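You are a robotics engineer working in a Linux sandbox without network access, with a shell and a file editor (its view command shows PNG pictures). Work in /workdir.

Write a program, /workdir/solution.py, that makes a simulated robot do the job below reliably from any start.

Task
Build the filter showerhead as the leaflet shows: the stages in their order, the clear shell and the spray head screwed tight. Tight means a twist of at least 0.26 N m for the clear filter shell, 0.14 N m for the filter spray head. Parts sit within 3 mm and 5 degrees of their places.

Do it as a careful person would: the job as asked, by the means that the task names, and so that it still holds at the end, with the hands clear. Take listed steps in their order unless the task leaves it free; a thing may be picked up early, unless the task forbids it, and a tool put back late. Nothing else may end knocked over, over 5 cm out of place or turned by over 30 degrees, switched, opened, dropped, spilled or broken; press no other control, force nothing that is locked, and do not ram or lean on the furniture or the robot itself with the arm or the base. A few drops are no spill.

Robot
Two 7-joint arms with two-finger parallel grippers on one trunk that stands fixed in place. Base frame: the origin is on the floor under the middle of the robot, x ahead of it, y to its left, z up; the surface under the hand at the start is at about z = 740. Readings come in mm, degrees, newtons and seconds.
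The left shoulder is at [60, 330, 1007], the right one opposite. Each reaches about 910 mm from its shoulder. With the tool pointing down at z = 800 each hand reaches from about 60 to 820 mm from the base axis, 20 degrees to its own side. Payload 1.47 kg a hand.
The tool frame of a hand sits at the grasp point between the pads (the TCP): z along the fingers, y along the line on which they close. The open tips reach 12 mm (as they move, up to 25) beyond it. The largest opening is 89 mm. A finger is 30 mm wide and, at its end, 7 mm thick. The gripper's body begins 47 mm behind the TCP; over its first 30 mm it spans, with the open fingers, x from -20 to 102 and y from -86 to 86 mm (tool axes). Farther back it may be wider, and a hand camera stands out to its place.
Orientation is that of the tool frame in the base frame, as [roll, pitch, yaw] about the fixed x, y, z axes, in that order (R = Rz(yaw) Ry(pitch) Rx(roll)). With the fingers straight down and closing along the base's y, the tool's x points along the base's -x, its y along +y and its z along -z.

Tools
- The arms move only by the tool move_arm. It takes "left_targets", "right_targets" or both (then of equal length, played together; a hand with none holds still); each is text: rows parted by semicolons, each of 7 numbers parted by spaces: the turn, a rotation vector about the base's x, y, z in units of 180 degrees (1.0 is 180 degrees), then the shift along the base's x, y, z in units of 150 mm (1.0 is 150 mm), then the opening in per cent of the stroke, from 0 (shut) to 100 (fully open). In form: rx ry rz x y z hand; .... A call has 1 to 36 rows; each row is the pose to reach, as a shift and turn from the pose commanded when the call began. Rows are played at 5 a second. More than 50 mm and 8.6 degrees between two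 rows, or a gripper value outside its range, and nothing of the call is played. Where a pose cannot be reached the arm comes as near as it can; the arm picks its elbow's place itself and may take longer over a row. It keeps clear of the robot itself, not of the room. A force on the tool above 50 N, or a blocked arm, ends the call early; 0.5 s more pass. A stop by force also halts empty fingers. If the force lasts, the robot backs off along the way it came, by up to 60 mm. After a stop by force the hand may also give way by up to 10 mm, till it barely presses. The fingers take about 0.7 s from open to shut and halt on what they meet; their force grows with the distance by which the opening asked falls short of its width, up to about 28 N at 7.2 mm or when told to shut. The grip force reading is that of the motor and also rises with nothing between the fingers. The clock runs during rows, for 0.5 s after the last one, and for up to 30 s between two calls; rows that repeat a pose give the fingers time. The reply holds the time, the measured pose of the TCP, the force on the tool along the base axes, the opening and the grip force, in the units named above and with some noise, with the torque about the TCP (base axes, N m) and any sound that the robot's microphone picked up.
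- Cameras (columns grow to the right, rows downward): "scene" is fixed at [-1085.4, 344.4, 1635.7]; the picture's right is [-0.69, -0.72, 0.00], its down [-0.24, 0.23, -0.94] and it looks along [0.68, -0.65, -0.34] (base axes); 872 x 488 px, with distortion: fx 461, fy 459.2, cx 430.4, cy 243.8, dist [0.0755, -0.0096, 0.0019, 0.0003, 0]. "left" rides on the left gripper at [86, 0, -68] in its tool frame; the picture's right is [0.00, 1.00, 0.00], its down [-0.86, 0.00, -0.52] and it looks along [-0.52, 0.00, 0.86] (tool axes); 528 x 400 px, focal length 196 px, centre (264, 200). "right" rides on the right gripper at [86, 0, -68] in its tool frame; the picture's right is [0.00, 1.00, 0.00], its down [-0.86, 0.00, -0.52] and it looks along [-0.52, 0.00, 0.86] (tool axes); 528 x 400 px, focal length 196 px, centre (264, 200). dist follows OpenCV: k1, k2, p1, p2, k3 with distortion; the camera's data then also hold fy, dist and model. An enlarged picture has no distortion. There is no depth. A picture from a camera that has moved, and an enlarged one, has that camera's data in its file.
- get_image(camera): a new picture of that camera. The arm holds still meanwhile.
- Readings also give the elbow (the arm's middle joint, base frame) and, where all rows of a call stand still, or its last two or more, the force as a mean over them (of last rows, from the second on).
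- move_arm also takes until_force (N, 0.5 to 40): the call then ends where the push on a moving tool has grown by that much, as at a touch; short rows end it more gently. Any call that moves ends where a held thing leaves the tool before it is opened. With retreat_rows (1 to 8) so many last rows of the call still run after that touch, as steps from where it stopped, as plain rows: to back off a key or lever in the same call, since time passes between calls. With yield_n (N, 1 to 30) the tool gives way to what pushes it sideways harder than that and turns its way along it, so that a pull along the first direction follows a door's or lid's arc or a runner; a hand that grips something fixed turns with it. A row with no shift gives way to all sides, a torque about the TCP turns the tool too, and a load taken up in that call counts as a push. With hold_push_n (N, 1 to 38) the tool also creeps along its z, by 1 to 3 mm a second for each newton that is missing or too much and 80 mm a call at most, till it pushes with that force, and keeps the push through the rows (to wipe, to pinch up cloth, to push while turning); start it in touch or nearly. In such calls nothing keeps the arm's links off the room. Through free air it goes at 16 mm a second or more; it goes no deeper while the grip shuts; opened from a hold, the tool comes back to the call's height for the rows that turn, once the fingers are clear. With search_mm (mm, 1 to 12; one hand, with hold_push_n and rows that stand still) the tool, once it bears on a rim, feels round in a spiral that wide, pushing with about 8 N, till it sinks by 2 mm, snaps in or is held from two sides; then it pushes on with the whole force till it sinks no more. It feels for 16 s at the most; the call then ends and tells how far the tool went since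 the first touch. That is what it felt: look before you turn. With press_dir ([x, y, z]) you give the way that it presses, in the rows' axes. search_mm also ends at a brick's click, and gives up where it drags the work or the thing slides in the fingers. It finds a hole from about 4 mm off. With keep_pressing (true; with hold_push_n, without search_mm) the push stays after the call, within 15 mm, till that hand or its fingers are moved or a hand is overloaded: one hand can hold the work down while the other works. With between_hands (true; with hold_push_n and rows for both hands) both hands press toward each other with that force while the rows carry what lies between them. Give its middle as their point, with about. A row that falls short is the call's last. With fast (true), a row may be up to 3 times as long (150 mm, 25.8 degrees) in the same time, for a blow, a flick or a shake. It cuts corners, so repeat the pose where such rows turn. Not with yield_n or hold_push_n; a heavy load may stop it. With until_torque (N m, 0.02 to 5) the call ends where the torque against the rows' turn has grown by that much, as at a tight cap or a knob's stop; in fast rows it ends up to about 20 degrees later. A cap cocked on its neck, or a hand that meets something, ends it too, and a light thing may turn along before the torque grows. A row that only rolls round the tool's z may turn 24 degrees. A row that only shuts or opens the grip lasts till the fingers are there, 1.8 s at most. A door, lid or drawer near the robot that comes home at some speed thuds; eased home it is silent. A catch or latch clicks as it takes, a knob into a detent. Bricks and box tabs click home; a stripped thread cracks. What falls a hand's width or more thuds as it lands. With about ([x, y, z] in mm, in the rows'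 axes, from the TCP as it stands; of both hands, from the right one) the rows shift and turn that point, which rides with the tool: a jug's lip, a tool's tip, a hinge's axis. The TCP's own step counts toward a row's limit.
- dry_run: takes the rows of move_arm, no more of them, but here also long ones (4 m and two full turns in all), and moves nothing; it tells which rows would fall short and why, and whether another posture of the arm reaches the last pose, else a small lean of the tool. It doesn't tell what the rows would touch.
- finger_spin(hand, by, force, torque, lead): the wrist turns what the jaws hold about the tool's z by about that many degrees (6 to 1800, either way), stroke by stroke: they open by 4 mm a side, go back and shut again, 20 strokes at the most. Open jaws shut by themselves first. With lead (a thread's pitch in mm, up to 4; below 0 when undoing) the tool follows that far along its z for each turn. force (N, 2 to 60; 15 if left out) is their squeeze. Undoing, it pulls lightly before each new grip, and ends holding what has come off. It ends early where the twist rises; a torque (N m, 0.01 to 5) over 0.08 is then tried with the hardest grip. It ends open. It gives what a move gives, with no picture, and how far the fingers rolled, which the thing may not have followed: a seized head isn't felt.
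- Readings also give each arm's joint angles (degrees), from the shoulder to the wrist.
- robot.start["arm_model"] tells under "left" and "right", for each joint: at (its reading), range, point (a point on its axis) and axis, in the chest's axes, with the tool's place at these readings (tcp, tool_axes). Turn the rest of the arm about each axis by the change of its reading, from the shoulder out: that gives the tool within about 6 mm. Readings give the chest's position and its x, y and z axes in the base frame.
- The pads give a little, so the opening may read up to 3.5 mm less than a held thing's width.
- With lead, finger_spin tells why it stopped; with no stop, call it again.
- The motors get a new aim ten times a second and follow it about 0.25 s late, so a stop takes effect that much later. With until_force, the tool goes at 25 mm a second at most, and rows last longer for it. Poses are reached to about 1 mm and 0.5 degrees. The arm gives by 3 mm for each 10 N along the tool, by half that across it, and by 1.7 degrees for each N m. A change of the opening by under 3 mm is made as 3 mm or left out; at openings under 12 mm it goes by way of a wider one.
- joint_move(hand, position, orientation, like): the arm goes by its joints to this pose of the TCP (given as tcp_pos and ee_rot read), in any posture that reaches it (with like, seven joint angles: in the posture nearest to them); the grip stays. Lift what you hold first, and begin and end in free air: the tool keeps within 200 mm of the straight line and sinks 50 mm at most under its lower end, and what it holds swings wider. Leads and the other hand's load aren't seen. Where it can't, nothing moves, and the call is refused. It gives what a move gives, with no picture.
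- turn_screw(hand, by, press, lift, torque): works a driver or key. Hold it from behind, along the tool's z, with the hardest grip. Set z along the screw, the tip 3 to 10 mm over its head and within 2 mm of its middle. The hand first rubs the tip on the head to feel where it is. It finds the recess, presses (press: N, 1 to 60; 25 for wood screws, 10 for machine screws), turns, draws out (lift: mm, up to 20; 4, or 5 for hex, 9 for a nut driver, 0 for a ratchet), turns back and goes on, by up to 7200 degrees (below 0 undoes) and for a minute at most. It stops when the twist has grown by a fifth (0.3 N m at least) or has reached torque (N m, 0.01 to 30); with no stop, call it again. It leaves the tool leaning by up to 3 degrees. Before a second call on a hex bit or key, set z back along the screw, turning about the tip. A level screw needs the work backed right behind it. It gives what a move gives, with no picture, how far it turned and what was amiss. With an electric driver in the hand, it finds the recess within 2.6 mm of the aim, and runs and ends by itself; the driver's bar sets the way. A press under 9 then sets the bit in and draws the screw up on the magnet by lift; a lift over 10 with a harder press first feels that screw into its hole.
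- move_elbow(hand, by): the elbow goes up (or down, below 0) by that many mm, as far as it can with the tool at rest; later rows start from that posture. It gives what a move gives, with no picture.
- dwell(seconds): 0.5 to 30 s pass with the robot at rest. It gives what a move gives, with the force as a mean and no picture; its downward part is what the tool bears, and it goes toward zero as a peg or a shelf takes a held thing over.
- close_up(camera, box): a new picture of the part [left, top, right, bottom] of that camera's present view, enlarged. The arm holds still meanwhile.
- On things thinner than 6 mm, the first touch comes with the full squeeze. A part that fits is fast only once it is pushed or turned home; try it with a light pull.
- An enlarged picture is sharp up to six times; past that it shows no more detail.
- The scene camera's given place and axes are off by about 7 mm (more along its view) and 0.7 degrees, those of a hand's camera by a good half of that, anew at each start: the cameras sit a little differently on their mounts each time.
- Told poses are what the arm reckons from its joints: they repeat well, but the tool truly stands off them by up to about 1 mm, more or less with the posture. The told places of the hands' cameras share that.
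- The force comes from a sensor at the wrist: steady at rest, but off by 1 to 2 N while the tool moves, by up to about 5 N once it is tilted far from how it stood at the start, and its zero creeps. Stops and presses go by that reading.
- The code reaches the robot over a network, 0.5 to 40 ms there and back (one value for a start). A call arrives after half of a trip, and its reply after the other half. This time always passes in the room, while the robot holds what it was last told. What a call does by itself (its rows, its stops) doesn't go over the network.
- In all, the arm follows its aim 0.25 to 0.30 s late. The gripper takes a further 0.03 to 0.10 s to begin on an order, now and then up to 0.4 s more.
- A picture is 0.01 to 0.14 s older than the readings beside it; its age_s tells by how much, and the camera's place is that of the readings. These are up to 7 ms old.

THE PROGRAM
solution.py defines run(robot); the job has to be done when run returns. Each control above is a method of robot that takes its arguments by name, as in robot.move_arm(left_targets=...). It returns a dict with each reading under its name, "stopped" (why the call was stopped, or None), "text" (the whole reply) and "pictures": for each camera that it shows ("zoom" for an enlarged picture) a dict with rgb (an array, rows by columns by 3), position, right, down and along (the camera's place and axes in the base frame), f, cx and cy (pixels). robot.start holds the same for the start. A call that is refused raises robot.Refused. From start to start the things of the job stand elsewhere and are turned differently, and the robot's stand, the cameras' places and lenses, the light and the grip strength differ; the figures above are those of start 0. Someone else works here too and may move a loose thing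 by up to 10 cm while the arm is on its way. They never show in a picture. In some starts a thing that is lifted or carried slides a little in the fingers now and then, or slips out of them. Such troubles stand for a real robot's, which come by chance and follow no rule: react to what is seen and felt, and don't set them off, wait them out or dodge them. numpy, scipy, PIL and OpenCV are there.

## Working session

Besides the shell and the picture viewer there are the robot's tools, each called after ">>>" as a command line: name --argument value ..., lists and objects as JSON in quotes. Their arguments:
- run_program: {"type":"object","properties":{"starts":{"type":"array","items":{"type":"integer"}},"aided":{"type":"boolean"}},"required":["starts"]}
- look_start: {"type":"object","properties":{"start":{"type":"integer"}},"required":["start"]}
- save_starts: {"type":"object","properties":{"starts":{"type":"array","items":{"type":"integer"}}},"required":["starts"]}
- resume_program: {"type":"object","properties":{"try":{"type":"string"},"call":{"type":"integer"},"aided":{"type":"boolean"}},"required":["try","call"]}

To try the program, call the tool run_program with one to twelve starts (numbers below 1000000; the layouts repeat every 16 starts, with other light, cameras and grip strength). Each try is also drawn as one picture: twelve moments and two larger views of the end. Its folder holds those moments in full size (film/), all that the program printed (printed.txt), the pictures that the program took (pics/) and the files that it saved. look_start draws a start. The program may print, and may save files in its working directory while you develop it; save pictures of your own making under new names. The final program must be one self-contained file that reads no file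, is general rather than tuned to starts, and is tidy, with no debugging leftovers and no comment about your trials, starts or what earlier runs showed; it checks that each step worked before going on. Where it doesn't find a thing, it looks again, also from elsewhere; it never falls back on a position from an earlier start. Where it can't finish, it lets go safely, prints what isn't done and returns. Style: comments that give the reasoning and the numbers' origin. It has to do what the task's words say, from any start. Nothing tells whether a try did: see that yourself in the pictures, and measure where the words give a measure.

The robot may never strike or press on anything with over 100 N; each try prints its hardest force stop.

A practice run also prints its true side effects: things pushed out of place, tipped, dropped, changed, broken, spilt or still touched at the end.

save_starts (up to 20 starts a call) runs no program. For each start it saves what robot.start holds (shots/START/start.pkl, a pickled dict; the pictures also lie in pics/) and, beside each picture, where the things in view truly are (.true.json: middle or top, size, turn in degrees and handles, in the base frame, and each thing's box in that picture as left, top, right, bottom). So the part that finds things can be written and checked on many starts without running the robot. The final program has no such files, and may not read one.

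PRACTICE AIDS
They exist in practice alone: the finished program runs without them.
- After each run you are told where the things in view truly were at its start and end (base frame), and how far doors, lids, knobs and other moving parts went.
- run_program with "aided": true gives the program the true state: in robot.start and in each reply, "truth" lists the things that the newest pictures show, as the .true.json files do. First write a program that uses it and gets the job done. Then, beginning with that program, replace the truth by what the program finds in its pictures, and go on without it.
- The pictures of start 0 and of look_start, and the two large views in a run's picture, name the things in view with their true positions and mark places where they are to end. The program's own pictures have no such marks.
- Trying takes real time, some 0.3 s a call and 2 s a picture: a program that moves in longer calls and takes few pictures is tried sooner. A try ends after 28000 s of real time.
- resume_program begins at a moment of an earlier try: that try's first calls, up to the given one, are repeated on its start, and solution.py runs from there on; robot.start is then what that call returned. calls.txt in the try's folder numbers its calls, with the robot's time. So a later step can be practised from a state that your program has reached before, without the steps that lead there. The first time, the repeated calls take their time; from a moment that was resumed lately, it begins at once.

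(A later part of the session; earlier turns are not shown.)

```bash
cd /workdir; cat dev/src/10_head.py dev/src/30_arm.py
```

```text
import collections
import functools
import itertools

import cv2
import numpy as np
from scipy.ndimage import gaussian_filter1d
from scipy.optimize import least_squares
from scipy.spatial.transform import Rotation

AHEAD, LEFT, UP = np.eye(3)


class Failure(Exception):
    """A step can't be completed."""


# ------------------------------------------------------------------ geometry

def norm(v):
    return np.linalg.norm(v, axis=-1)


def unit(v):
    return v / np.maximum(norm(v), 1e-12)[..., None]


def level(degrees):
    """The level unit vector at this angle from the base's x."""
    t = np.radians(degrees)
    return np.stack([np.cos(t), np.sin(t), 0 * t], -1)


def bearing(v):
    return np.degrees(np.arctan2(v[1], v[0]))


def wrap(angle, period=360.0):
    return (angle + period / 2) % period - period / 2


def turn(vector):
    """The matrix of a rotation vector in degrees."""
    return Rotation.from_rotvec(vector, degrees=True).as_matrix()


def turn_of(matrix):
    return Rotation.from_matrix(matrix).as_rotvec(degrees=True)


def angle(a, b):
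    return np.degrees(np.arctan2(norm(np.cross(a, b)), a @ b))


def swing(a, b):
    """The smallest rotation, as a vector, that takes direction a to a nearby direction b."""
    return unit(np.cross(a, b)) * angle(a, b)


def basis(axis, across=None):
    """Axes with z along axis and y toward across; if that is left out, y is level."""
    if across is None:
        across = LEFT if abs(axis[2]) > 0.995 else np.cross(UP, axis)
    x = unit(np.cross(across, axis))
    return np.array([x, np.cross(axis, x), axis]).T


def tool(heading, lean=0.0):
    """The tool's axes with the fingers down and the camera looking along heading.
    A positive lean swings the fingers forward, which lowers the camera."""
    return turn(UP * heading) @ turn([0, -lean, 0]) @ np.diag([-1.0, 1.0, -1.0])


def grid(span, step, u=AHEAD, v=LEFT):
    """Shifts up to span along the directions u and v."""
    k = np.arange(-int(span / step), int(span / step) + 1) * step
    return (k[:, None, None] * u + k[None, :, None] * v).reshape(-1, 3)


class Pose:
    """Where a round part is: the middle of its lower end, and its axis."""

    def __init__(self, foot, axis=UP, quality=0.0):
        self.foot, self.axis, self.quality = np.array(foot, float), unit(np.array(axis, float)), quality

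    def at(self, height):
        return self.foot + self.axis * height

    def shifted(self, by):
        return Pose(self.foot + by, self.axis, self.quality)

    def turned(self, rotation, about):
        return Pose(about + turn(rotation) @ (self.foot - about), turn(rotation) @ self.axis, self.quality)

    def __repr__(self):  #DEV
        return f"{np.round(self.foot, 1)} ax{np.round(self.axis, 3)} q{self.quality:.2f}"  #DEV


class Frame:
    """A place and axes: those of a hand's tool, of the board or of the leaflet."""

    def __init__(self, origin, axes):
        self.origin, self.axes = np.array(origin, float), axes

    def shifted(self, by):
        return Frame(self.origin + by, self.axes)

    def turned(self, rotation, about):
        return Frame(about + turn(rotation) @ (self.origin - about), turn(rotation) @ self.axes)

    def world(self, thing):
        """Points or a pose, from this frame to the base frame."""
        if isinstance(thing, Pose):
            return Pose(self.world(thing.foot), self.axes @ thing.axis, thing.quality)
        return self.origin + thing @ self.axes.T

    def local(self, thing):
        """Points or a pose, from the base frame to this one."""
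        return Frame(-self.origin @ self.axes, self.axes.T).world(thing)


# ----------------------------------------------------------------- the robot

STROKE = 88.8
# A hand's camera in its tool frame; the axes are right, down and along.
CAMERA = Frame([86.5, 0.5, -67.0], np.array([[0, 1, 0], [-0.8565, 0, -0.5162], [-0.5162, 0, 0.8565]]).T)
FRONT_BOXES = 7  # so many of hand_boxes lie in front of the camera


def tip(opening):
    """How far the fingertips reach beyond the TCP: they swing on links of 55 mm,
    from 12 mm when open to 25 mm at most."""
    return np.sqrt(55 ** 2 - (opening / 2 - 8.9) ** 2) - 30


def hand_boxes(opening):
    """The hand as boxes (lowest and highest corner) in the tool frame."""
    y, z = opening / 2, tip(opening)
    finger = [((-16, y, z - 42), (16, y + 7, z)),  # pad
              ((-8, y + 7, z - 42), (8, y + 13, z - 8)),  # its backing
              ((-15, y + 2, z - 66), (15, y + 24, z - 42))]  # knuckle
    finger += [((a[0], -b[1], a[2]), (b[0], -a[1], b[2])) for a, b in finger]
    return np.array(finger + [((-21, -54, -80), (21, 54, -47)),  # palm
                              ((-8, -y - 44, -95), (8, y + 44, -47)),  # outer links
                              ((-61, -59, -150), (41, 59, -76)),  # body
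                              ((67, -25, -108), (108, 25, -56)),  # camera
                              ((30, -12, -138), (93, 12, -88)),  # its strut
                              ((-55, -55, -340), (55, 55, -150))], float)  # wrist


@functools.lru_cache(maxsize=None)
def hand_cloud(opening):
    """Points on the hand's surface in the tool frame: 3 mm apart on the fingers, 7 mm elsewhere."""
    faces = []
    for low, high in hand_boxes(opening):
        ticks = [np.linspace(a, b, int((b - a) / (3 if high[2] > 0 else 7)) + 2) for a, b in zip(low, high)]
        points = np.stack(np.meshgrid(*ticks), -1).reshape(-1, 3)
        faces.append(points[((points == low) | (points == high)).any(1)])
    return np.concatenate(faces)


def behind_hand(hand, opening, eye, points):
    """Which points the hand hides from its own camera at eye."""
    eye, rays = hand.local(eye), (points - eye) @ hand.axes + 1e-9
    hidden = np.zeros(points.shape[:-1], bool)
    for box in hand_boxes(opening)[:FRONT_BOXES]:
        low, high = (box[0] - eye) / rays, (box[1] - eye) / rays
        enter, leave = np.minimum(low, high).max(-1), np.maximum(low, high).min(-1)
        hidden |= (enter < leave) & (enter < 1) & (leave > 0)
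    return hidden


def viewpoint(point, axes, distance, right=0.0, down=0.0):
    """The hand with these axes whose camera sees the point at this distance,
    so many degrees right of and under the picture's middle."""
    ray = unit(np.r_[np.tan(np.radians([right, down])), 1])
    return Frame(point - axes @ CAMERA.world(ray * distance), axes)


class Arm:
    """One arm with its gripper and camera."""

    def __init__(self, robot, side):
        self.robot, self.side, self.sign = robot, side, 1 if side == "left" else -1
        self.model = {name: np.array(value) for name, value in robot.start["arm_model"][side].items()}
        self.chest = np.array(robot.start["chest position"])
        self.lens = robot.start["pictures"][side]
        self.mount_error = np.zeros(6)
        self.offset = np.zeros(3)  # of this arm's told places from the frame that both arms share
        self.gap = STROKE  # the opening asked for
        self.part = self.hold = None  # what the hand holds, and its pose in the tool frame
        self.brown = None  # the board's tint in this arm's camera
        self.read(robot.start)

    def read(self, reply):
        position, self.force, self.torque, self.joints = (
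            np.array(reply[f"{self.side}_{name}"], float) for name in ("tcp_pos", "wrist_force", "wrist_torque", "joint angles"))
        self.opening = float(reply[self.side + "_opening"])
        self.hand = Frame(position - self.offset,
                          Rotation.from_euler("xyz", reply[self.side + "_ee_rot"], degrees=True).as_matrix())
        self.stopped = reply.get("stopped")
        trace(self, reply)  #DEV

    # -- kinematics

    def forward(self, joints):
        """The hand at these joint angles, and each joint's point and axis."""
        rotation, shift, points, axes = np.eye(3), self.chest, [], []
        turns = turn(self.model["axis"] * (joints - self.model["at"])[:, None])
        for point, axis, own in zip(self.model["point"], self.model["axis"], turns):
            points.append(rotation @ point + shift)
            axes.append(rotation @ axis)
            rotation, shift = rotation @ own, points[-1] - rotation @ own @ point
        hand = Frame(rotation @ self.model["tcp"] + shift, rotation @ self.model["tool_axes"].T)
        return hand, np.array(points), np.array(axes)

    def winding(self, hand):
        """The hand's heading, counted toward the arm's own side from -30 to 330 degrees:
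        that is the last joint's range, so a hand must never turn through -30."""
        return (self.sign * (bearing(hand.axes[:, 1]) - 90) + 30) % 360 - 30

    def posture(self, hand):
        """Joint angles with the elbow up that put the hand there; None where it is out of
        reach, the elbow or the wrist nearly straight or a joint near its end."""
        azimuth = -self.sign * bearing(hand.world(-UP * 250) - self.chest - self.model["point"][0])
        joints = np.array([azimuth, 0, 0, 115, 0, 65, azimuth - 180 + self.winding(hand)])
        freedom = np.array([1, 1, 0.3, 1, 1, 1, 1])
        for _ in range(20):
            now, points, pivots = self.forward(joints)
            error = np.r_[(hand.origin - now.origin) / 5, turn_of(hand.axes @ now.axes.T)]  # 5 mm count as a degree
            if norm(error) < 0.2:
                spare = np.minimum(joints - self.model["range"][:, 0], self.model["range"][:, 1] - joints)
                return joints if (spare > [10, 10, 10, 6, 10, 10, 15]).all() and joints[3] > 30 and joints[5] > 12 else None
            slopes = np.r_[np.radians(np.cross(pivots, now.origin - points)).T / 5, pivots.T] * freedom
            change = freedom * (slopes.T @ np.linalg.solve(slopes @ slopes.T + 0.002 * np.eye(6), error))
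            joints = joints + change * min(1, 25 / abs(change).max())
        return None

    def strain(self, *hands):
        """A cost for how near these poses bring the arm to its limits; infinite beyond them."""
        worst = 0.0
        for hand in hands:
            joints = self.posture(hand)
            if joints is None or not -15 <= self.winding(hand) <= 305:
                return np.inf
            spare = np.minimum(joints - self.model["range"][:, 0], self.model["range"][:, 1] - joints)
            worst = max(worst, 25 - spare.min(), 50 - joints[3], 30 - joints[5])
        return worst

    def way(self, start, goal, step=40.0):
        """Poses along the straight way, the hand turning the way that its wrist allows."""
        twist = self.sign * (self.winding(goal) - self.winding(start))
        tip_over, by = turn_of(turn(-UP * twist) @ goal.axes @ start.axes.T), goal.origin - start.origin
        count = int(np.ceil(max(norm(by) / step, norm(UP * twist + tip_over) / 8, 1)))
        return [Frame(start.origin + by * s, turn(UP * twist * s) @ turn(tip_over * s) @ start.axes)
                for s in np.arange(1, count + 1) / count]

    def cloud(self):
        """Points on the hand, at its present opening and the one asked for, and on what it holds."""
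        other = self.part.shape.cloud(self.hold) if self.part else hand_cloud(round(self.gap))
        return np.r_[hand_cloud(round(self.opening)), other]

    # -- motion

    def play(self, rows, **options):
        """rows: (turn, shift) from the commanded pose. Tells whether the options ended the call."""
        opening = min(100, self.gap / STROKE * 100)
        text = "; ".join(" ".join(f"{v:.5f}" for v in (*np.divide(rotation, 180), *np.divide(shift, 150), opening))
                         for rotation, shift in rows)
        self.read(self.robot.move_arm(**{self.side + "_targets": text}, **options))
        if self.stopped and not options:
            raise Failure("the arm was stopped on its way: " + self.stopped)
        return bool(self.stopped)

    def shift(self, by, step=40.0, rest=0, **options):
        """A straight move from the commanded pose, step mm a row, then rest rows standing still."""
        count = int(np.clip(np.ceil(norm(by) / step), 1, 36 - rest))
        shares = [(k + 1) / count for k in range(count)] + [1] * rest
        return self.play([(0 * UP, by * share) for share in shares], **options)

    def roll(self, by, step, lead=0.0, **options):
        """Turns an upright hand clockwise, step degrees a row, sinking by lead mm a turn."""
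        turns = np.linspace(0, by, int(abs(by) / step) + 2)[1:]
        return self.play([(-UP * t, -UP * lead * t / 360) for t in turns], fast=True, **options)

    def move(self, goal, step=40.0):
        """Straight through free air to a pose."""
        way = self.way(self.hand, goal, step)
        while way:  # 20 rows stay under the half turn that a rotation vector can tell
            rows = [(turn_of(hand.axes @ self.hand.axes.T), hand.origin - self.hand.origin) for hand in way[:20]]
            self.play(rows + rows[-1:])
            aim = way[:20][-1]
            if norm(aim.origin - self.hand.origin) > 8 or norm(turn_of(aim.axes @ self.hand.axes.T)) > 3:
                raise Failure("the arm didn't reach its aim")
            way = self.way(self.hand, goal, step) if len(way) > 20 else []

    def settle(self, goal, within=0.4):
        """Moves exactly. A joint sticks till it is about 0.1 degrees off its aim, which leaves the
        tool up to a millimetre off; so the aim is nudged about until the reading is right."""
        if norm(goal.origin - self.hand.origin) > 3 or norm(turn_of(goal.axes @ self.hand.axes.T)) > 3:
            self.move(goal, step=20)
        for attempt in range(6):
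            off, twist = goal.origin - self.hand.origin, turn_of(goal.axes @ self.hand.axes.T)
            twist = twist * (norm(twist) > 0.4)
            if norm(off * [1, 1, 0.4]) < within + 0.04 * attempt and not twist.any():
                break
            nudge = off * (0.5 if norm(off) < 1.5 else 1)
            self.play([(twist, nudge + UP * lift) for lift in (3, 1.5, 0, 0)])

    def lower(self, height, force, step=5.0):
        """Straight down to this height of the TCP, or till something bears the hand; after a
        mere graze it goes on. Returns how far short it ended."""
        before = np.inf
        while height + 0.5 < self.hand.origin[2] < before - 1:
            before = self.hand.origin[2]
            if not self.shift(UP * (height - before), step, rest=1, until_force=force):
                break
        return self.hand.origin[2] - height

    def grip(self, gap):
        self.gap = gap
        self.shift(0 * UP, rest=1)

    def swing_to(self, goal):
        """Goes to a pose by the joints, into the elbow-up posture whatever the present one is."""
        self.read(self.robot.joint_move(
            hand=self.side, position=(goal.origin + self.offset).tolist(), like=self.posture(goal).tolist(),
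            orientation=Rotation.from_matrix(goal.axes).as_euler("xyz", degrees=True).tolist()))

    # -- the camera

    def look(self, point=None, radius=0.0):
        """A picture; given a point, an enlarged one of the ball with this radius round it."""
        if point is None:
            return View(self.robot.get_image(camera=self.side)["pictures"][self.side], self)
        q = CAMERA.local(self.hand.local(point)) - self.mount_error[:3]
        size = np.array(self.lens["rgb"].shape[1::-1])
        middle = np.array([self.lens["cx"], self.lens["cy"]]) + self.lens["f"] * q[:2] / q[2]
        share = np.clip(2 * radius * self.lens["f"] * norm(q) / q[2] ** 2 / size[1], 1 / 6, 1)
        corner = np.clip(middle - size * share / 2, 0, size * (1 - share))
        box = np.round(np.r_[corner, corner + size * share]).astype(int).tolist()
        return View(self.robot.close_up(camera=self.side, box=box)["pictures"]["zoom"], self)

    def look_at(self, shape, pose, spare=14.0):
        return self.look(pose.at(shape.height / 2), max(shape.radius, shape.height / 2) + spare)
```

```bash
cd /workdir; cat dev/src/60_job.py
```

```text
# ------------------------------------------------------------------- the job

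TOUCH = 6  # N: well over the 2 N by which the force reading errs while the tool moves
SEATED = 2  # mm over its seat up to which a part counts as in its place; the task allows 3


class Job(Bench):
    """The steps of the assembly."""

    def __init__(self, robot):
        super().__init__(robot)
        self.flat = None  # where a flat of the held base's foot faces, in the tool frame
        self.fast = []  # the parts that have been pressed or screwed home

    def build(self):
        self.prepare()
        self.survey(self.parts[len(self.table.built):])
        for part in self.parts[len(self.table.built):]:
            self.install(part)
            self.table.built.append(part)
            print(f"The {part.name} is in its place.")

    def install(self, part):
        """Does whatever the part still needs, until a look shows it seated."""
        for _ in range(5):
            try:
                height = None if part in self.table.loose else self.height_on_stack(part)
                if height is None:
                    self.pick(part)
                    self.insert(part)
                elif height < SEATED and (part in self.fast or not (part.thread or part.shape is SEAL)):
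                    return
                elif part.thread:
                    self.take_from_above(part, height)
                    self.screw(part, height)
                else:
                    self.press(part, height)
            except Failure as trouble:
                print(f"Trouble with the {part.name}: {trouble}.")
                self.let_go()
        raise Failure(f"the {part.name} can't be put in its place")

    def pick(self, part):
        table = self.table
        self.survey([part])
        if part not in table.loose:
            raise Failure("it isn't in sight")
        plan = plan_transfer(table, self.arms, part)
        if plan.cost == np.inf:
            raise Failure("there is no room to take it")
        arm = self.use(plan.arm)
        log('PLAN', part.name, arm.side, round(plan.cost), 'hold', part.holds.index(plan.hold), 'winding', round(arm.winding(plan.hand)), 'gap', plan.gap)  #DEV
        arm.gap = plan.gap
        self.travel(arm, plan.hand.shifted(UP * HOVER))
        pose, view = self.inspect(part)
        hand = aligned(plan.hand, plan.hold, pose)
        if part.shape is BASE:
            self.flat = find_flat(view, pose) @ hand.axes
        arm.settle(hand.shifted(UP * (HOVER - 10)))
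        if arm.lower(hand.origin[2], TOUCH) > 2:
            raise Failure("the hand met something on its way down")
        there = fit(part.shape, arm.look_at(part.shape, pose), pose, (2, 2, 0.3), 0.3)
        log('THERE', there.foot - pose.foot, there, versus(part, there))  #DEV
        if there.quality < 0.8 * part.sure:
            raise Failure("it is no longer between the fingers")
        arm.grip(0)
        held = arm.hand.local(there)
        arm.part, arm.hold = part, held.shifted(LEFT * (plan.hold.foot - held.foot))  # the fingers centre it
        del table.loose[part]
        if not self.holding():
            raise Failure("the fingers missed it")
        arm.shift(UP * 20, step=5)

    def holding(self):
        return self.arm.part and abs(self.arm.opening - self.arm.part.width) < 2.5

    def insert(self, part):
        """Carries the held part over the work and lowers it into its place, or onto the start of its thread."""
        arm, table = self.arm, self.table
        spins = SPINS
        if part.shape is BASE:
            spins = self.misturn(next(hands(arm.hold, table.seat(part)))) + np.arange(0, 360, 60)
        plan = plan_placing(arm, part, arm.hold, table.seat(part), Relief(table, table.built), spins)
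        if plan.cost == np.inf:
            raise Failure("there is no room to put it in")
        fall = plan.hand.world(arm.hold).foot[2] - table.seat(part).foot[2]
        rest, mouth = part.thread.length if part.thread else fall, table.top() - table.seat(part).foot[2]
        log('PLACING', part.name, round(plan.cost), 'winding', round(arm.winding(plan.hand)), 'fall', round(fall, 1))  #DEV
        self.locate_stack(plan.hand.shifted(UP * (mouth + 20 - fall)))

        def hand_at(height):
            hand = aligned(plan.hand, arm.hold, table.seat(part).shifted(UP * height))
            return hand.turned(UP * self.misturn(hand), table.seat(part).foot) if part.shape is BASE else hand

        self.travel(arm, hand_at(mouth + 20))
        for attempt in range(10):
            view = self.check_hold()
            if part.shape is BASE and attempt > 2:
                self.flat = find_flat(view, arm.hand.world(arm.hold)) @ arm.hand.axes
            aside = level(137.5 * attempt) * 0.45 * np.sqrt(attempt)  # further tries spread evenly round the aim
            arm.settle(hand_at(mouth + 3).shifted(aside))
            beyond = 0 if fall else 2  # where the hand has room, it feels for the seat
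            short = arm.lower(hand_at(rest - beyond).origin[2], TOUCH, step=3) - beyond
            log('LOWERED', part.name, 'short', round(short, 1), versus(part, arm.hand.world(arm.hold)))  #DEV
            if short <= 2.5:
                break
            arm.shift(UP * (hand_at(mouth + 10).origin[2] - arm.hand.origin[2]), step=8)
        else:
            raise Failure("it doesn't go in")
        if part.thread and angle(arm.hold.axis, -UP) < 5:
            self.screw(part, part.thread.length)
        else:
            self.release()

    def misturn(self, hand):
        """By how much the hand has to turn for the flats of the base's foot to face the socket's."""
        return wrap(bearing(self.table.board.axes[:, 0]) + 30 - bearing(hand.axes @ self.flat), 60)

    def release(self):
        """Opens the fingers a little and lifts them off the part."""
        arm = self.arm
        top = arm.hand.world(arm.part.shape.cloud(arm.hold))[:, 2].max()
        arm.grip(arm.part.width + RELEASE)
        arm.part = None
        arm.shift(UP * (top + 5 - arm.hand.world(arm.cloud())[:, 2].min()), step=8)

    def press(self, part, height):
        """Pushes a ring home with the corners of the open pads, on two crossing diameters in turn,
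        and a third of the way at a time so that it doesn't cock. The hand leans to pass the tube."""
        arm, seat, gap = self.arm, self.table.seat(part), 2 * part.shape.radius - 6.5
        corners = hold(-40, (-16, 0, tip(gap)), part.shape.height)
        relief, points = Relief(self.table, self.table.built), hand_cloud(round(gap + 6))
        around = list(hands(corners, seat))
        costs = np.array([relief.crowding(hand.world(points)) + awkwardness(arm, hand, 90) for hand in around])
        spread = [abs(arm.winding(around[i]) - arm.winding(around[i - 6])) for i in range(len(around))]
        first = (costs + np.roll(costs, 6) + spread).argmin()  # six spins are a right angle
        if costs[first] + costs[first - 6] == np.inf:
            raise Failure("there is no room to press it home")
        arm.gap, over = gap, UP * (max(height, 14) + 6)
        self.travel(arm, around[first].shifted(over))
        left = []
        for k, aim in enumerate((0.6 * height - 3, 0.3 * height - 4, -15, -15)):  # the arm gives by 4 mm for 10 N
            hand = around[first - 6 * (k % 2)]
            arm.gap = gap
            if k:
                self.circle(hand, seat.foot)
            arm.settle(hand.shifted(over), 0.5)
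            left.append(arm.lower(hand.origin[2] + aim, 20, step=3) + aim)
            arm.grip(gap + 2 * RELEASE)  # pads that have slipped onto the ring's side would lift everything
            arm.move(hand.shifted(over), step=10)
        log('PRESSED', np.array(left))  #DEV
        if max(left[2:]) > SEATED:
            raise Failure("it doesn't go home")
        self.fast.append(part)

    def circle(self, goal, about):
        """Turns the hand round an upright axis to the goal's heading."""
        arm = self.arm
        by = arm.sign * (arm.winding(goal) - arm.winding(arm.hand))
        way = [arm.hand.turned(UP * part, about) for part in np.linspace(0, by, int(abs(by) / 8) + 2)[1:]]
        arm.play([(turn_of(hand.axes @ arm.hand.axes.T), hand.origin - arm.hand.origin) for hand in way])

    def take_from_above(self, part, height):
        """Grips a part that stands on its thread, with the tool's z along its axis."""
        table, hold = self.table, part.holds[0]
        table.loose[part] = table.seat(part).shifted(UP * height)
        try:
            plan = cheapest(plan_grip(arm, part, hold, table.loose[part], Relief(table, [part] + table.built)) for arm in self.arms)
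            if plan.cost == np.inf:
                raise Failure("there is no room to turn it")
            arm = self.use(plan.arm)
            arm.gap = plan.gap
            self.travel(arm, plan.hand.shifted(UP * HOVER))
            pose = fit(part.shape, arm.look_at(part.shape, table.loose[part]), table.loose[part], (1, 1, 1), 0.3)
            log('ABOVE', pose.foot - table.loose[part].foot, pose, versus(part, pose))  #DEV
        finally:
            del table.loose[part]
        hand = aligned(plan.hand, hold, Pose(pose.at(part.shape.height / 2) - UP * part.shape.height / 2))
        arm.settle(hand.shifted(UP * (HOVER - 10)))
        if arm.lower(hand.origin[2], TOUCH) > 2:
            raise Failure("the hand met something on its way down")
        arm.part, arm.hold = part, hold

    def screw(self, part, height):
        """Turns the part clockwise, stroke by stroke over the wrist's range, and tightens it."""
        arm, thread = self.arm, part.thread
        begin, end = (295, 45) if arm.side == "left" else (-5, 245)  # 55 degrees remain for tightening
        zero, met = arm.torque[2], False
        try:
            while not met:
                if height < -3 or arm.force[2] > 20:
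                    raise Failure("its thread doesn't take")
                if arm.gap or arm.sign * (arm.winding(arm.hand) - end) < 8:
                    arm.grip(part.width + 12)
                    start = Frame(arm.hand.origin, tool(arm.sign * begin))
                    arm.roll(arm.sign * (arm.winding(arm.hand) - begin), 22)
                    arm.settle(start, 0.6)
                    zero = arm.torque[2]
                    arm.grip(0)
                # A stop takes effect late, so the last millimetre of the thread is turned slowly.
                before, free = arm.winding(arm.hand), (height - 1) / thread.lead * 360
                by, step = (min(free, abs(before - end)), 12) if free > 10 else (min(140, abs(before - end)), 4)
                met = arm.roll(by, step, thread.lead, until_torque=thread.tight / 2 + 0.01 * step)
                height -= abs(arm.winding(arm.hand) - before) / 360 * thread.lead
            twists = []
            while max(twists, default=0) < 1.8 * thread.tight and len(twists) < 45:
                arm.play([(-UP, 0 * UP)] * 3)
                twists.append(arm.torque[2] - zero)
            log('SCREWED', part.name, 'left', round(height, 2), 'zero', zero, np.array(twists), versus(part, self.table.seat(part)))  #DEV
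        finally:
            self.release()
        if max(twists) < thread.tight + 0.06:
            raise Failure("it doesn't get tight")
        print(f"The {part.name} is tightened with {max(twists):.2f} N m.")
        self.fast.append(part)

    def let_go(self):
        """Leaves the hand empty: what it still holds is set down on a free spot of the board."""
        arm, table, part = self.arm, self.table, self.arm.part
        if part and self.holding():
            relief = Relief(table)
            for spot in sorted(table.board.world(grid(220, 25, AHEAD * 0.55)), key=lambda spot: norm(spot - arm.hand.origin)):
                if relief.headroom(spot + grid(part.shape.radius + 8, 3), 15) > -0.5:
                    plan = plan_placing(arm, part, arm.hold, Pose(spot), relief)
                    if plan.cost < np.inf:
                        self.travel(arm, plan.hand.shifted(UP * 25))
                        arm.lower(plan.hand.origin[2] - 10, TOUCH)
                        break
            self.release()
        elif part:
            arm.grip(part.width + 2 * RELEASE)
            arm.part = None
            arm.shift(UP * HOVER, step=10)


def run(robot):
    job = Job(robot)
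    try:
        job.build()
        print("The showerhead is built.")
    except (Failure, robot.Refused) as trouble:
        undone = [part.name for part in job.parts if part not in job.table.built] or ["all parts"]
        print(f"Stopped: {trouble}. Not in place: {', '.join(undone)}.")
    try:
        job.let_go()
        for arm in job.arms if job.table else ():
            job.park(arm)
    except (Failure, robot.Refused) as trouble:
        print(f"The hands may not be clear: {trouble}.")
```

```bash
cd /workdir; cat dev/src/35_parts.py dev/src/50_plan.py dev/src/55_bench.py
```

```text
# ----------------------------------------------------------------- the parts

def hold(lean, point, height):
    """A way to hold a part, as its pose in the tool frame: it is upright while the hand leans so,
    and its axis passes through the point at this height over its foot."""
    axis = UP @ tool(0, lean)
    return Pose(np.array(point) - axis * height, axis)


def by_tips(width, lowest, leans):
    """Holds in which the pads reach down to this height over the part's foot. The more the
    hand leans, the nearer to the pads' low corner the part sits, so that they still overlap it."""
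    return [hold(lean, (x, 0, tip(width)), lowest + (16 - abs(x)) * np.sin(np.radians(abs(lean))))
            for lean, x in zip(leans, np.clip(np.array(leans) / 2.2, -15, 15))]


def by_wall(depth, lean):
    """Holds of the soft seal, which would fold in a grip across it. The pads' corners pinch its wall
    (26.8 mm from its axis) and reach depth below its middle; a whole edge would pull it straight."""
    t = np.radians(-lean)
    return [hold(lean, (depth / np.sin(t) / 2 - 16, side, tip(4) - depth / np.cos(t) / 2), 2) for side in (26.8, -26.8)]


class Part:
    """A part of the kit.
    width: what the opening reads while it is held.
    seat: the height of its foot over the base's foot, once it is in its place.
    fall: how far above its seat it may be let go, where the hand can't reach deeper and the tube guides it.
    hue, brightness: its colour (see HUES), and the range of tint()'s third number less the board's.
    speckle: the range of its pattern's strength (see looks_like).
    coloured: the piece of it that has this colour.
    sure: the quality from which a fit counts; chrome shows only half of its outline.
    tilts: the angles from upright at which its axis can rest; it is laid out with the first."""
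    fall, hue, brightness, speckle, sure, tilts, thread = 0, "grey", (-0.3, 9), (0, 9), 0.5, (0,), None

    def __init__(self, name, shape, width, holds, **traits):
        self.name, self.shape, self.coloured, self.width, self.holds = name, shape, shape, width, holds
        vars(self).update(traits)


# lead: mm a turn. length: mm from the first touch to the seat. tight: the twist that the task asks for.
Thread = collections.namedtuple("Thread", "lead length tight")
LEANS = (0, -15, 15, -30, 30)
STAGES = {"cotton": dict(speckle=(0, 0.18)), "copper": dict(hue="orange", brightness=(-9, 9)),
          "carbon": dict(brightness=(-9, 0.15)), "mineral": dict(hue="blue", brightness=(-9, 9))}


def kit(stages):
    """The parts in the leaflet's order, given that of the four stages."""
    def screen(name, seat):
        holds = by_tips(44.7, -2, LEANS) + by_tips(44.7, 0.7, [0])  # the last is for a screen that is off its peg
        return Part(name, SCREEN, 44.7, holds, seat=seat, fall=14, speckle=(0.18, 9))

    shell_holds = [hold(lean, 0 * UP, 80) for lean in LEANS] + [hold(lean, 0 * UP, 60) for lean in (-80, -70, -60, 40, 50, 60)]
    return [
        Part("base", BASE, 12, [hold(lean, 0 * UP, 90) for lean in LEANS], seat=0, speckle=(0, 0.08), coloured=BASE_BOSS),
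        Part("seal", SEAL, 4, by_wall(5.5, -48) + by_wall(5.5, -35), seat=30, fall=20, hue="red", brightness=(-9, 9)),
        screen("lower screen", 44),
        *(Part(name + " stage", STAGE, 44, by_tips(44, 3, LEANS), seat=48 + 14 * k, fall=14, **STAGES[name])
          for k, name in enumerate(stages)),
        screen("upper screen", 104),
        Part("shell", SHELL, 54, shell_holds, seat=34, speckle=(0, 0.08), tilts=(91, 0), thread=Thread(3.0, 9, 0.26)),
        Part("restrictor", RESTRICTOR, 13.4, by_tips(13.4, 10, LEANS + (-45, 45)), seat=138, hue="green", brightness=(-9, 9)),
        Part("spray head", HEAD, 57.6, [hold(lean, UP * 6, 58) for lean in LEANS], seat=136, speckle=(0.07, 0.3),
             coloured=HEAD_FACE, sure=0.32, thread=Thread(1.8, 7, 0.14))]


# ------------------------------------------------------------------ planning

class Relief:
    """The height of whatever stands on the table, in cells of a millimetre. Hands come straight
    down onto their work, so a pose is free if the hand lies above the relief."""
    SIZE = 1200
    MARGINS = {2: 80, 4: 45, 8: 15, 15: 0}  # mm kept from other things: the cost of keeping no more

    def __init__(self, table, close=()):
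        """close: the parts that the hand works on. It may come as near to them as to the board."""
        self.corner = table.board.origin[:2] - self.SIZE / 2
        near = np.full((self.SIZE, self.SIZE), table.board.origin[2] + TABLE_TOP, np.float32)
        for x, y, half_x, half_y, top in BLOCKS:
            corners = table.board.world([x, y, top] + np.sign(level(np.arange(45, 360, 90))) * [half_x, half_y, 0])
            cv2.fillConvexPoly(near, np.column_stack(self.cells(corners)[::-1]), corners[0, 2])
        others = np.zeros_like(near)
        clouds = [(near if part in close else others, part.shape.cloud(pose, 1.5) + UP) for part, pose in table.things()]
        if table.leaflet:
            clouds.append((others, table.leaflet.world(SHEET_UP * 148.5 + grid(215, 2, LEFT, SHEET_UP * 0.72) - AHEAD * 15)))
        for heights, points in clouds:
            np.maximum.at(heights, self.cells(points), points[:, 2])
        near, self.layers = cv2.dilate(near, disc(1)), {}
        for margin in self.MARGINS:
            more = margin - max(self.layers, default=0)
            others = cv2.dilate(others, disc(more)) + more
            self.layers[margin] = np.maximum(near, others)

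    def cells(self, points):
        return tuple(np.clip(points[:, :2] - self.corner + 0.5, 0, self.SIZE - 1).astype(np.int32).T)

    def headroom(self, points, margin):
        """How far the points may sink and still keep this margin."""
        return (points[:, 2] - self.layers[margin][self.cells(points)]).min()

    def crowding(self, points):
        """A cost for how near the points are to other things; infinite where they touch."""
        return min((cost for margin, cost in self.MARGINS.items() if self.headroom(points, margin) > -0.01), default=np.inf)


Plan = collections.namedtuple("Plan", "cost arm hold hand gap", defaults=[np.inf] + [None] * 4)
SPINS = np.arange(0, 360, 15)
RELEASE = 8  # mm by which the fingers open to let go


def cheapest(plans):
    return min(plans, key=lambda plan: plan.cost, default=Plan())


def hands(hold, pose, spins=SPINS):
    """The hands in which a part that is held so has this pose, one for each spin about its axis."""
    for spin in spins:
        axes = basis(pose.axis) @ turn(UP * spin) @ basis(hold.axis, LEFT).T
        yield Frame(pose.foot - axes @ hold.foot, axes)


def aligned(hand, hold, pose):
    """The hand, turned as little as can be and shifted so that the part that it holds has this pose."""
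    axes = turn(swing(hand.axes @ hold.axis, pose.axis)) @ hand.axes
    return Frame(pose.foot - axes @ hold.foot, axes)


def awkwardness(arm, hand, lift):
    """A cost for working there and lift mm higher: least with the fingers down, on the arm's own side."""
    return (arm.strain(hand, hand.shifted(UP * lift)) + 0.8 * angle(hand.axes[:, 2], -UP)
            + 0.03 * abs(arm.winding(hand) - 90) + 0.03 * (400 - arm.sign * hand.origin[1]))


def plan_placing(arm, part, hold, target, relief, spins=SPINS):
    """The best hand for letting go of the part at the target, or as little above it as there is room for."""
    def plans():
        for hand in hands(hold, target, spins):
            points = hand.world(np.r_[hand_cloud(round(part.width)), hand_cloud(round(part.width + RELEASE))])
            fall = max(0, -relief.headroom(points, 2))
            if fall <= part.fall:
                cost = fall + relief.crowding(points + UP * fall) + awkwardness(arm, hand, 35)
                yield Plan(cost, arm, hold, hand.shifted(UP * fall))
    return cheapest(plans())


def plan_grip(arm, part, hold, pose, relief):
    """The best hand and opening for taking the part in this hold."""
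    def plans():
        for hand in hands(hold, pose):
            shut = hand_cloud(round(part.width + 5))  # the fingers reach deeper as they close
            cost, gap = min((relief.crowding(hand.world(np.r_[hand_cloud(round(gap)), shut])) + extra, gap)
                            for gap, extra in ((part.width + 18, 0), (part.width + 9, 20)))
            if cost < np.inf:
                yield Plan(cost + awkwardness(arm, hand, HOVER), arm, hold, hand, gap)
    return cheapest(plans())


def plan_transfer(table, arms, part):
    """The best grip on a loose part among those in which it can also be put in its place."""
    around_part, around_seat = Relief(table, [part]), Relief(table, table.built)
    best = Plan()
    for rank, hold in enumerate(part.holds):
        for arm in arms:
            placing = plan_placing(arm, part, hold, table.seat(part), around_seat)
            if placing.cost < best.cost:
                grip = plan_grip(arm, part, hold, table.loose[part], around_part)
                best = cheapest([best, grip._replace(cost=grip.cost + placing.cost + 2 * rank)])
        if best.cost < 50:  # the later holds lean, which alone costs about that much
            break
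    return best


# ------------------------------------------------------- moving and looking

HOVER = 70  # mm over a grip at which the fingertips clear every part
# Lookouts over each half of the board: the camera's shift ahead and outward, and the radius in view.
LOOKOUTS = ((0, 250, 250), (-100, 190, 300), (40, 340, 450), (-60, 280, 450))
# Winding, lean, distance and the target's place in the picture; the last ones stand in for those that fail.
CALIBRATION_VIEWS = ((90, -30, 400, 0, 0), (20, 0, 260, 0, 0), (90, 10, 270, 0, -35), (135, -20, 280, 35, 0),
                     (135, -20, 280, -35, 0), (180, -10, 400, 0, -20), (250, 0, 260, 0, 0), (170, -25, 260, 0, 0),
                     (210, 15, 270, 0, -30), (290, 10, 280, 0, -10), (140, -35, 330, 0, 0), (45, -15, 300, 0, 0),
                     (0, 10, 290, 0, -20), (110, -35, 270, 0, 10))


class Bench:
    """Both arms, and what they know of the table. One arm works at a time."""

    def __init__(self, robot):
        self.arms = Arm(robot, "left"), Arm(robot, "right")
        self.table, self.parts = None, []

    # -- moving

    def travel(self, arm, goal):
        """Straight up, across and straight down to the goal, as low as leaves 15 mm to spare."""
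        relief, points, way = Relief(self.table), arm.cloud(), [arm.hand] + arm.way(arm.hand, goal, 10)
        needed = np.array([-relief.headroom(hand.world(points), 15) for hand in way])
        needed = np.maximum(needed, [15 - relief.headroom(hand.world(points), 2) for hand in way])
        for first, last in sorted(itertools.product(range(0, 200, 10), repeat=2), key=sum):
            lifts = np.linspace(first, last, len(way))
            if (lifts >= needed).all() and arm.strain(*[h.shifted(UP * z) for h, z in zip(way, lifts)][:0:-4]) < np.inf:
                if first:
                    arm.move(arm.hand.shifted(UP * first), step=15)
                arm.move(goal.shifted(UP * last))
                if last:
                    arm.move(goal, step=15)
                return
        raise Failure("the arm has no free way")

    def park(self, arm):
        """In front of its own shoulder, out of the other arm's way."""
        rest = Frame([330, arm.sign * 430, self.table.board.origin[2] + 320], tool(arm.sign * 60))
        if norm(arm.hand.origin - rest.origin) > 20:
            self.travel(arm, rest)
            if abs(arm.posture(rest) - arm.joints).max() > 30:  # rows let the elbow drift
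                arm.swing_to(rest)

    def use(self, arm):
        self.park(self.arms[arm is self.arms[0]])
        self.arm = arm
        return arm

    def vantage(self, points, candidates):
        """Goes to the first of these hands that is free and whose camera has the points in sight.
        Tells whether there was one."""
        arm, relief = self.arm, Relief(self.table)
        for hand in candidates:
            eye, q = hand.world(CAMERA.origin), CAMERA.local(hand.local(points))
            seen = (abs(q[:, :2]) < 0.9 * q[:, 2:]).all(1) & ~behind_hand(hand, arm.opening, eye, points)
            for part, pose in [*self.table.loose.items()] + ([(arm.part, hand.world(arm.hold))] if arm.part else []):
                seen &= ~part.shape.hides(pose, points, eye)
            if seen.mean() > 0.9 and relief.headroom(hand.world(arm.cloud()), 15) > 0 and arm.strain(hand) < np.inf:
                self.travel(arm, hand)
                return True
        return False

    # -- getting to know the place

    def prepare(self):
        self.find_board()
        self.parts = kit(self.read_steps())
        sockets = [self.calibrate(self.use(arm)) for arm in self.arms]
        shared, board = np.mean(sockets, 0), self.table.board
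        for arm, socket in zip(self.arms, sockets):
            arm.offset, arm.hand = socket - shared, arm.hand.shifted(shared - socket)
        self.table.board = board.shifted(shared - board.world(SOCKET))

    def lookout(self, arm, middle, ahead, outward):
        """The camera looks straight down from 440 mm over the board, higher than the leaflet stands."""
        axes = tool(arm.sign * 90, -28)
        eye = np.minimum(middle, [520, np.inf, np.inf]) + [ahead, arm.sign * outward, 440]
        return Frame(eye - axes @ CAMERA.origin, axes)

    def find_board(self):
        """Anywhere on the table (z = 740) that both arms reach."""
        guess = Frame([480, 0, 740 - TABLE_TOP], np.eye(3))
        for ahead, outward, _ in LOOKOUTS:
            for arm in self.arms:
                arm.swing_to(self.lookout(arm, guess.origin, ahead, outward))
            views = [arm.look() for arm in self.arms]
            board = find_frame(views, BORDER, guess, 240, 15, (10,))
            if board:
                self.table = Table(board)
                return
        raise Failure("the work board isn't in sight")

    def read_steps(self):
        """Finds the leaflet behind the board and reads the order of the stages from it."""
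        board = self.table.board
        middle = board.world(np.array([300, 0, 125]))
        for arm in sorted(self.arms, key=lambda arm: -arm.sign * middle[1]):
            self.travel(self.use(arm), viewpoint(middle, tool(0, 25), 480, 0, -12))
            view = arm.look(middle, 240)
            self.table.leaflet = find_frame([view], SHEET, board.shifted([220, 0, TABLE_TOP]), 140, 25, (10, 3.3, 1.1))
            if self.table.leaflet:
                return read_leaflet(view, self.table.leaflet)
        raise Failure("the leaflet isn't in sight")

    def calibrate(self, arm):
        """Finds how the camera sits on its mount, from views of the socket (or of the base, should
        that stand in it already) from all sides. Returns where this arm reckons the socket to be."""
        guess, yaw = self.table.board.world(SOCKET), bearing(self.table.board.axes[:, 0])
        seen = []
        for winding, lean, *place in CALIBRATION_VIEWS:
            if len(seen) < 8 and self.vantage(guess[None], [viewpoint(guess, tool(arm.sign * winding, lean), *place)]):
                view = arm.look(guess + UP * 10, 55)
                socket = find_socket(view, guess, yaw, 20)
                if socket is None:
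                    for pose in search(BASE, view, [Pose(guess - UP * (SOCKET[2] + z)) for z in (-10, -5, 0, 5, 10)], grid(20, 1))[:1]:
                        pose = fit(BASE, view, pose, (10, 10, 10), 0.5)
                        log('   base in socket?', pose)  #DEV
                        if pose.quality > 0.6:
                            socket, self.table.built = pose.at(SOCKET[2]), self.parts[:1]
                if socket is not None:
                    seen.append((view, (socket - view.eye) @ view.axes))
        if len(seen) < 5:
            raise Failure("the board's socket isn't in sight")

        def errors(unknowns):
            rows = [unknowns[:3] / 5, unknowns[3:6] / 0.5]  # the mount's stated errors, in mm and degrees
            for view, point in seen:
                view.remount(unknowns[:6])
                error = (unknowns[6:] - view.eye) @ view.axes - point
                # A view tells the direction to 0.25 mm, the distance about seven times worse.
                rows.append((error - 0.85 * unit(point) * (error @ unit(point))) / 0.25)
            return np.concatenate(rows)

        solution = least_squares(errors, np.r_[np.zeros(6), guess], loss="soft_l1").x
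        log('CAL', arm.side, len(seen), solution, norm(errors(solution)[6:].reshape(-1, 3)) / 4)  #DEV
        arm.mount_error = solution[:6]
        return solution[6:]

    # -- finding things

    def survey(self, wanted):
        """Looks where the board and the loose parts are by now, from more lookouts while a wanted part is missing."""
        table = self.table
        for attempt, (ahead, outward, radius) in enumerate(LOOKOUTS):
            for arm in sorted(self.arms, key=lambda arm: arm is not self.arm):
                self.travel(arm, self.lookout(arm, table.board.origin, ahead, outward))
            views = {arm: arm.look(table.board.world(LEFT * arm.sign * 170), radius) for arm in self.arms}
            table.board = (find_frame(views.values(), BORDER, table.board, 12, 2, (3, 1))
                           or find_frame(views.values(), BORDER, table.board, 120, 20, (10, 3, 1)) or table.board)
            for arm, view in views.items():
                arm.brown = table.brown(view)
            table.loose = {part: pose for part, pose in table.loose.items()
                           if any(table.still_there(part, view, arm.brown) for arm, view in views.items())}
            # The pale parts are told apart best in this order: the most marked pattern first, cotton last.
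            for part in sorted(self.parts, key=lambda part: [HEAD, SCREEN, SHELL, BASE, part.shape].index(part.shape)):
                if part not in table.built and part not in table.loose:
                    self.identify(part, views, part.tilts if attempt else part.tilts[:1])
            if all(part in table.loose for part in wanted):
                return

    def identify(self, part, views, tilts):
        """Takes a close look at the patches that might be the part, and notes the best."""
        table, best_patch, best_fit = self.table, 0, part.sure
        patches = [(rough, arm) for arm, view in views.items() for rough in table.spot(part, view, tilts)]
        for rough, arm in sorted(patches, key=lambda patch: -patch[0].quality)[:6]:
            if rough.quality < best_patch - 0.15:
                break
            view = arm.look(rough.at(part.shape.height / 2), 70)
            pose = table.examine(part, view, rough)
            log('   candidate', part.name, rough, '->', pose, versus(part, pose))  #DEV
            if pose.quality > best_fit and table.looks_like(part, view, pose, arm.brown):
                table.loose[part], best_patch, best_fit = pose, rough.quality, pose.quality

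    def inspect(self, part):
        """The exact pose of a loose part that the hand is over."""
        arm, table = self.arm, self.table
        view = arm.look_at(part.shape, table.loose[part])
        pose = table.examine(part, view, table.loose[part])
        log('INSPECT', part.name, table.loose[part], '->', pose, versus(part, pose))  #DEV
        if pose.quality < part.sure:
            raise Failure(f"the {part.name} isn't where it was")
        table.loose[part] = pose
        return pose, view

    def locate_stack(self, over):
        """Looks, from as near to this hand as the view is free, exactly where the next part has to go."""
        arm, table = self.arm, self.table
        socket, last = table.board.world(SOCKET), table.built[-1] if table.built else None
        rim = table.seat(last).at(last.shape.height) if last else socket
        points = rim + level(np.arange(0, 360, 20)) * (last.shape.radius if last else SOCKET_FLATS / 2 + 4)
        if not self.vantage(points, (over.shifted(by) for by in sorted(grid(200, 20), key=norm))):
            raise Failure("there is no free view of the work")
        if last:
            view, seat = arm.look_at(last.shape, table.seat(last)), table.seat(last)
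            keep = table.unhidden(view, last)
            pose = fit(last.shape, view, (search(last.shape, view, [seat], grid(6, 0.75), keep=keep) + [seat])[0], (2, 2, 0.4), 0.1, keep)
            log('LOCATE', last.name, pose.foot - seat.foot, pose, versus(last, pose))  #DEV
            off = pose.foot - seat.foot if pose.quality > last.sure else None
        else:
            found = find_socket(arm.look(socket, 30), socket, bearing(table.board.axes[:, 0]), 6)
            log('LOCATE socket', socket, found)  #DEV
            off = None if found is None else found - socket
        if off is None:
            raise Failure("the work isn't where it was")
        table.board = table.board.shifted(off * [1, 1, 0])

    def check_hold(self):
        """Looks how the part sits in the fingers: it may have slid along the pads or pivoted between them."""
        arm, shape = self.arm, self.arm.part.shape
        expected, (x, y, z) = arm.hand.world(arm.hold), arm.hand.axes.T
        view = arm.look_at(shape, expected, 18)
        pivot = expected.at(np.clip((arm.hand.origin - expected.foot) @ expected.axis, 0, shape.height))
        slid = search(shape, view, [expected.turned(y * by, pivot) for by in range(-21, 22, 3)], grid(10, 1, x, z))
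        fits = [fit(shape, view, expected, (1, 1, 1), 1.5)] + [fit(shape, view, pose, (3, 3, 3), 3) for pose in slid[:4]]
        # One view hardly tells a tilt from a shift along the line of sight, so the smaller change is preferred.
        pose = max(fits, key=lambda pose: pose.quality + 0.08 * (pose is fits[0]) - 0.01 * angle(pose.axis, expected.axis))
        log('HOLD', arm.part.name, expected, '->', pose, versus(arm.part, pose), '|', *fits)  #DEV
        if pose.quality < 0.8 * arm.part.sure:
            raise Failure(f"the {arm.part.name} doesn't sit in the fingers as it should")
        arm.hold = arm.hand.local(pose)
        return view

    def height_on_stack(self, part):
        """How far above its seat the part sits on what is built; None if it isn't there."""
        arm, table, seat = self.arm, self.table, self.table.seat(part)
        highest = table.top() - seat.foot[2] + 2
        middle, rim = seat.at(part.shape.height / 2), level(np.arange(0, 360, 20)) * part.shape.radius
        for winding in (90, 20, 190):
            if self.vantage(middle + rim, (viewpoint(middle, tool(arm.sign * (winding + by), lean), 240)
                                           for lean in (15, 0) for by in (0, -30, 30))):
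                view = arm.look(middle + UP * highest / 3, part.shape.radius + 14 + (highest + part.shape.height) / 3)
                keep = table.unhidden(view)
                poses = search(part.shape, view, [seat.shifted(UP * z) for z in np.arange(0, highest, 1)], grid(1, 1), keep=keep)
                for pose in sorted((fit(part.shape, view, pose, (0.3, 0.3, 3), 1.5, keep) for pose in poses[:3]), key=lambda pose: -pose.quality)[:1]:
                    log('STACK', part.name, pose.foot - seat.foot, pose, versus(part, pose))  #DEV
                    if pose.quality > part.sure and pose.foot[2] > seat.foot[2] - 2.5:
                        return pose.foot[2] - seat.foot[2]
        return None
```

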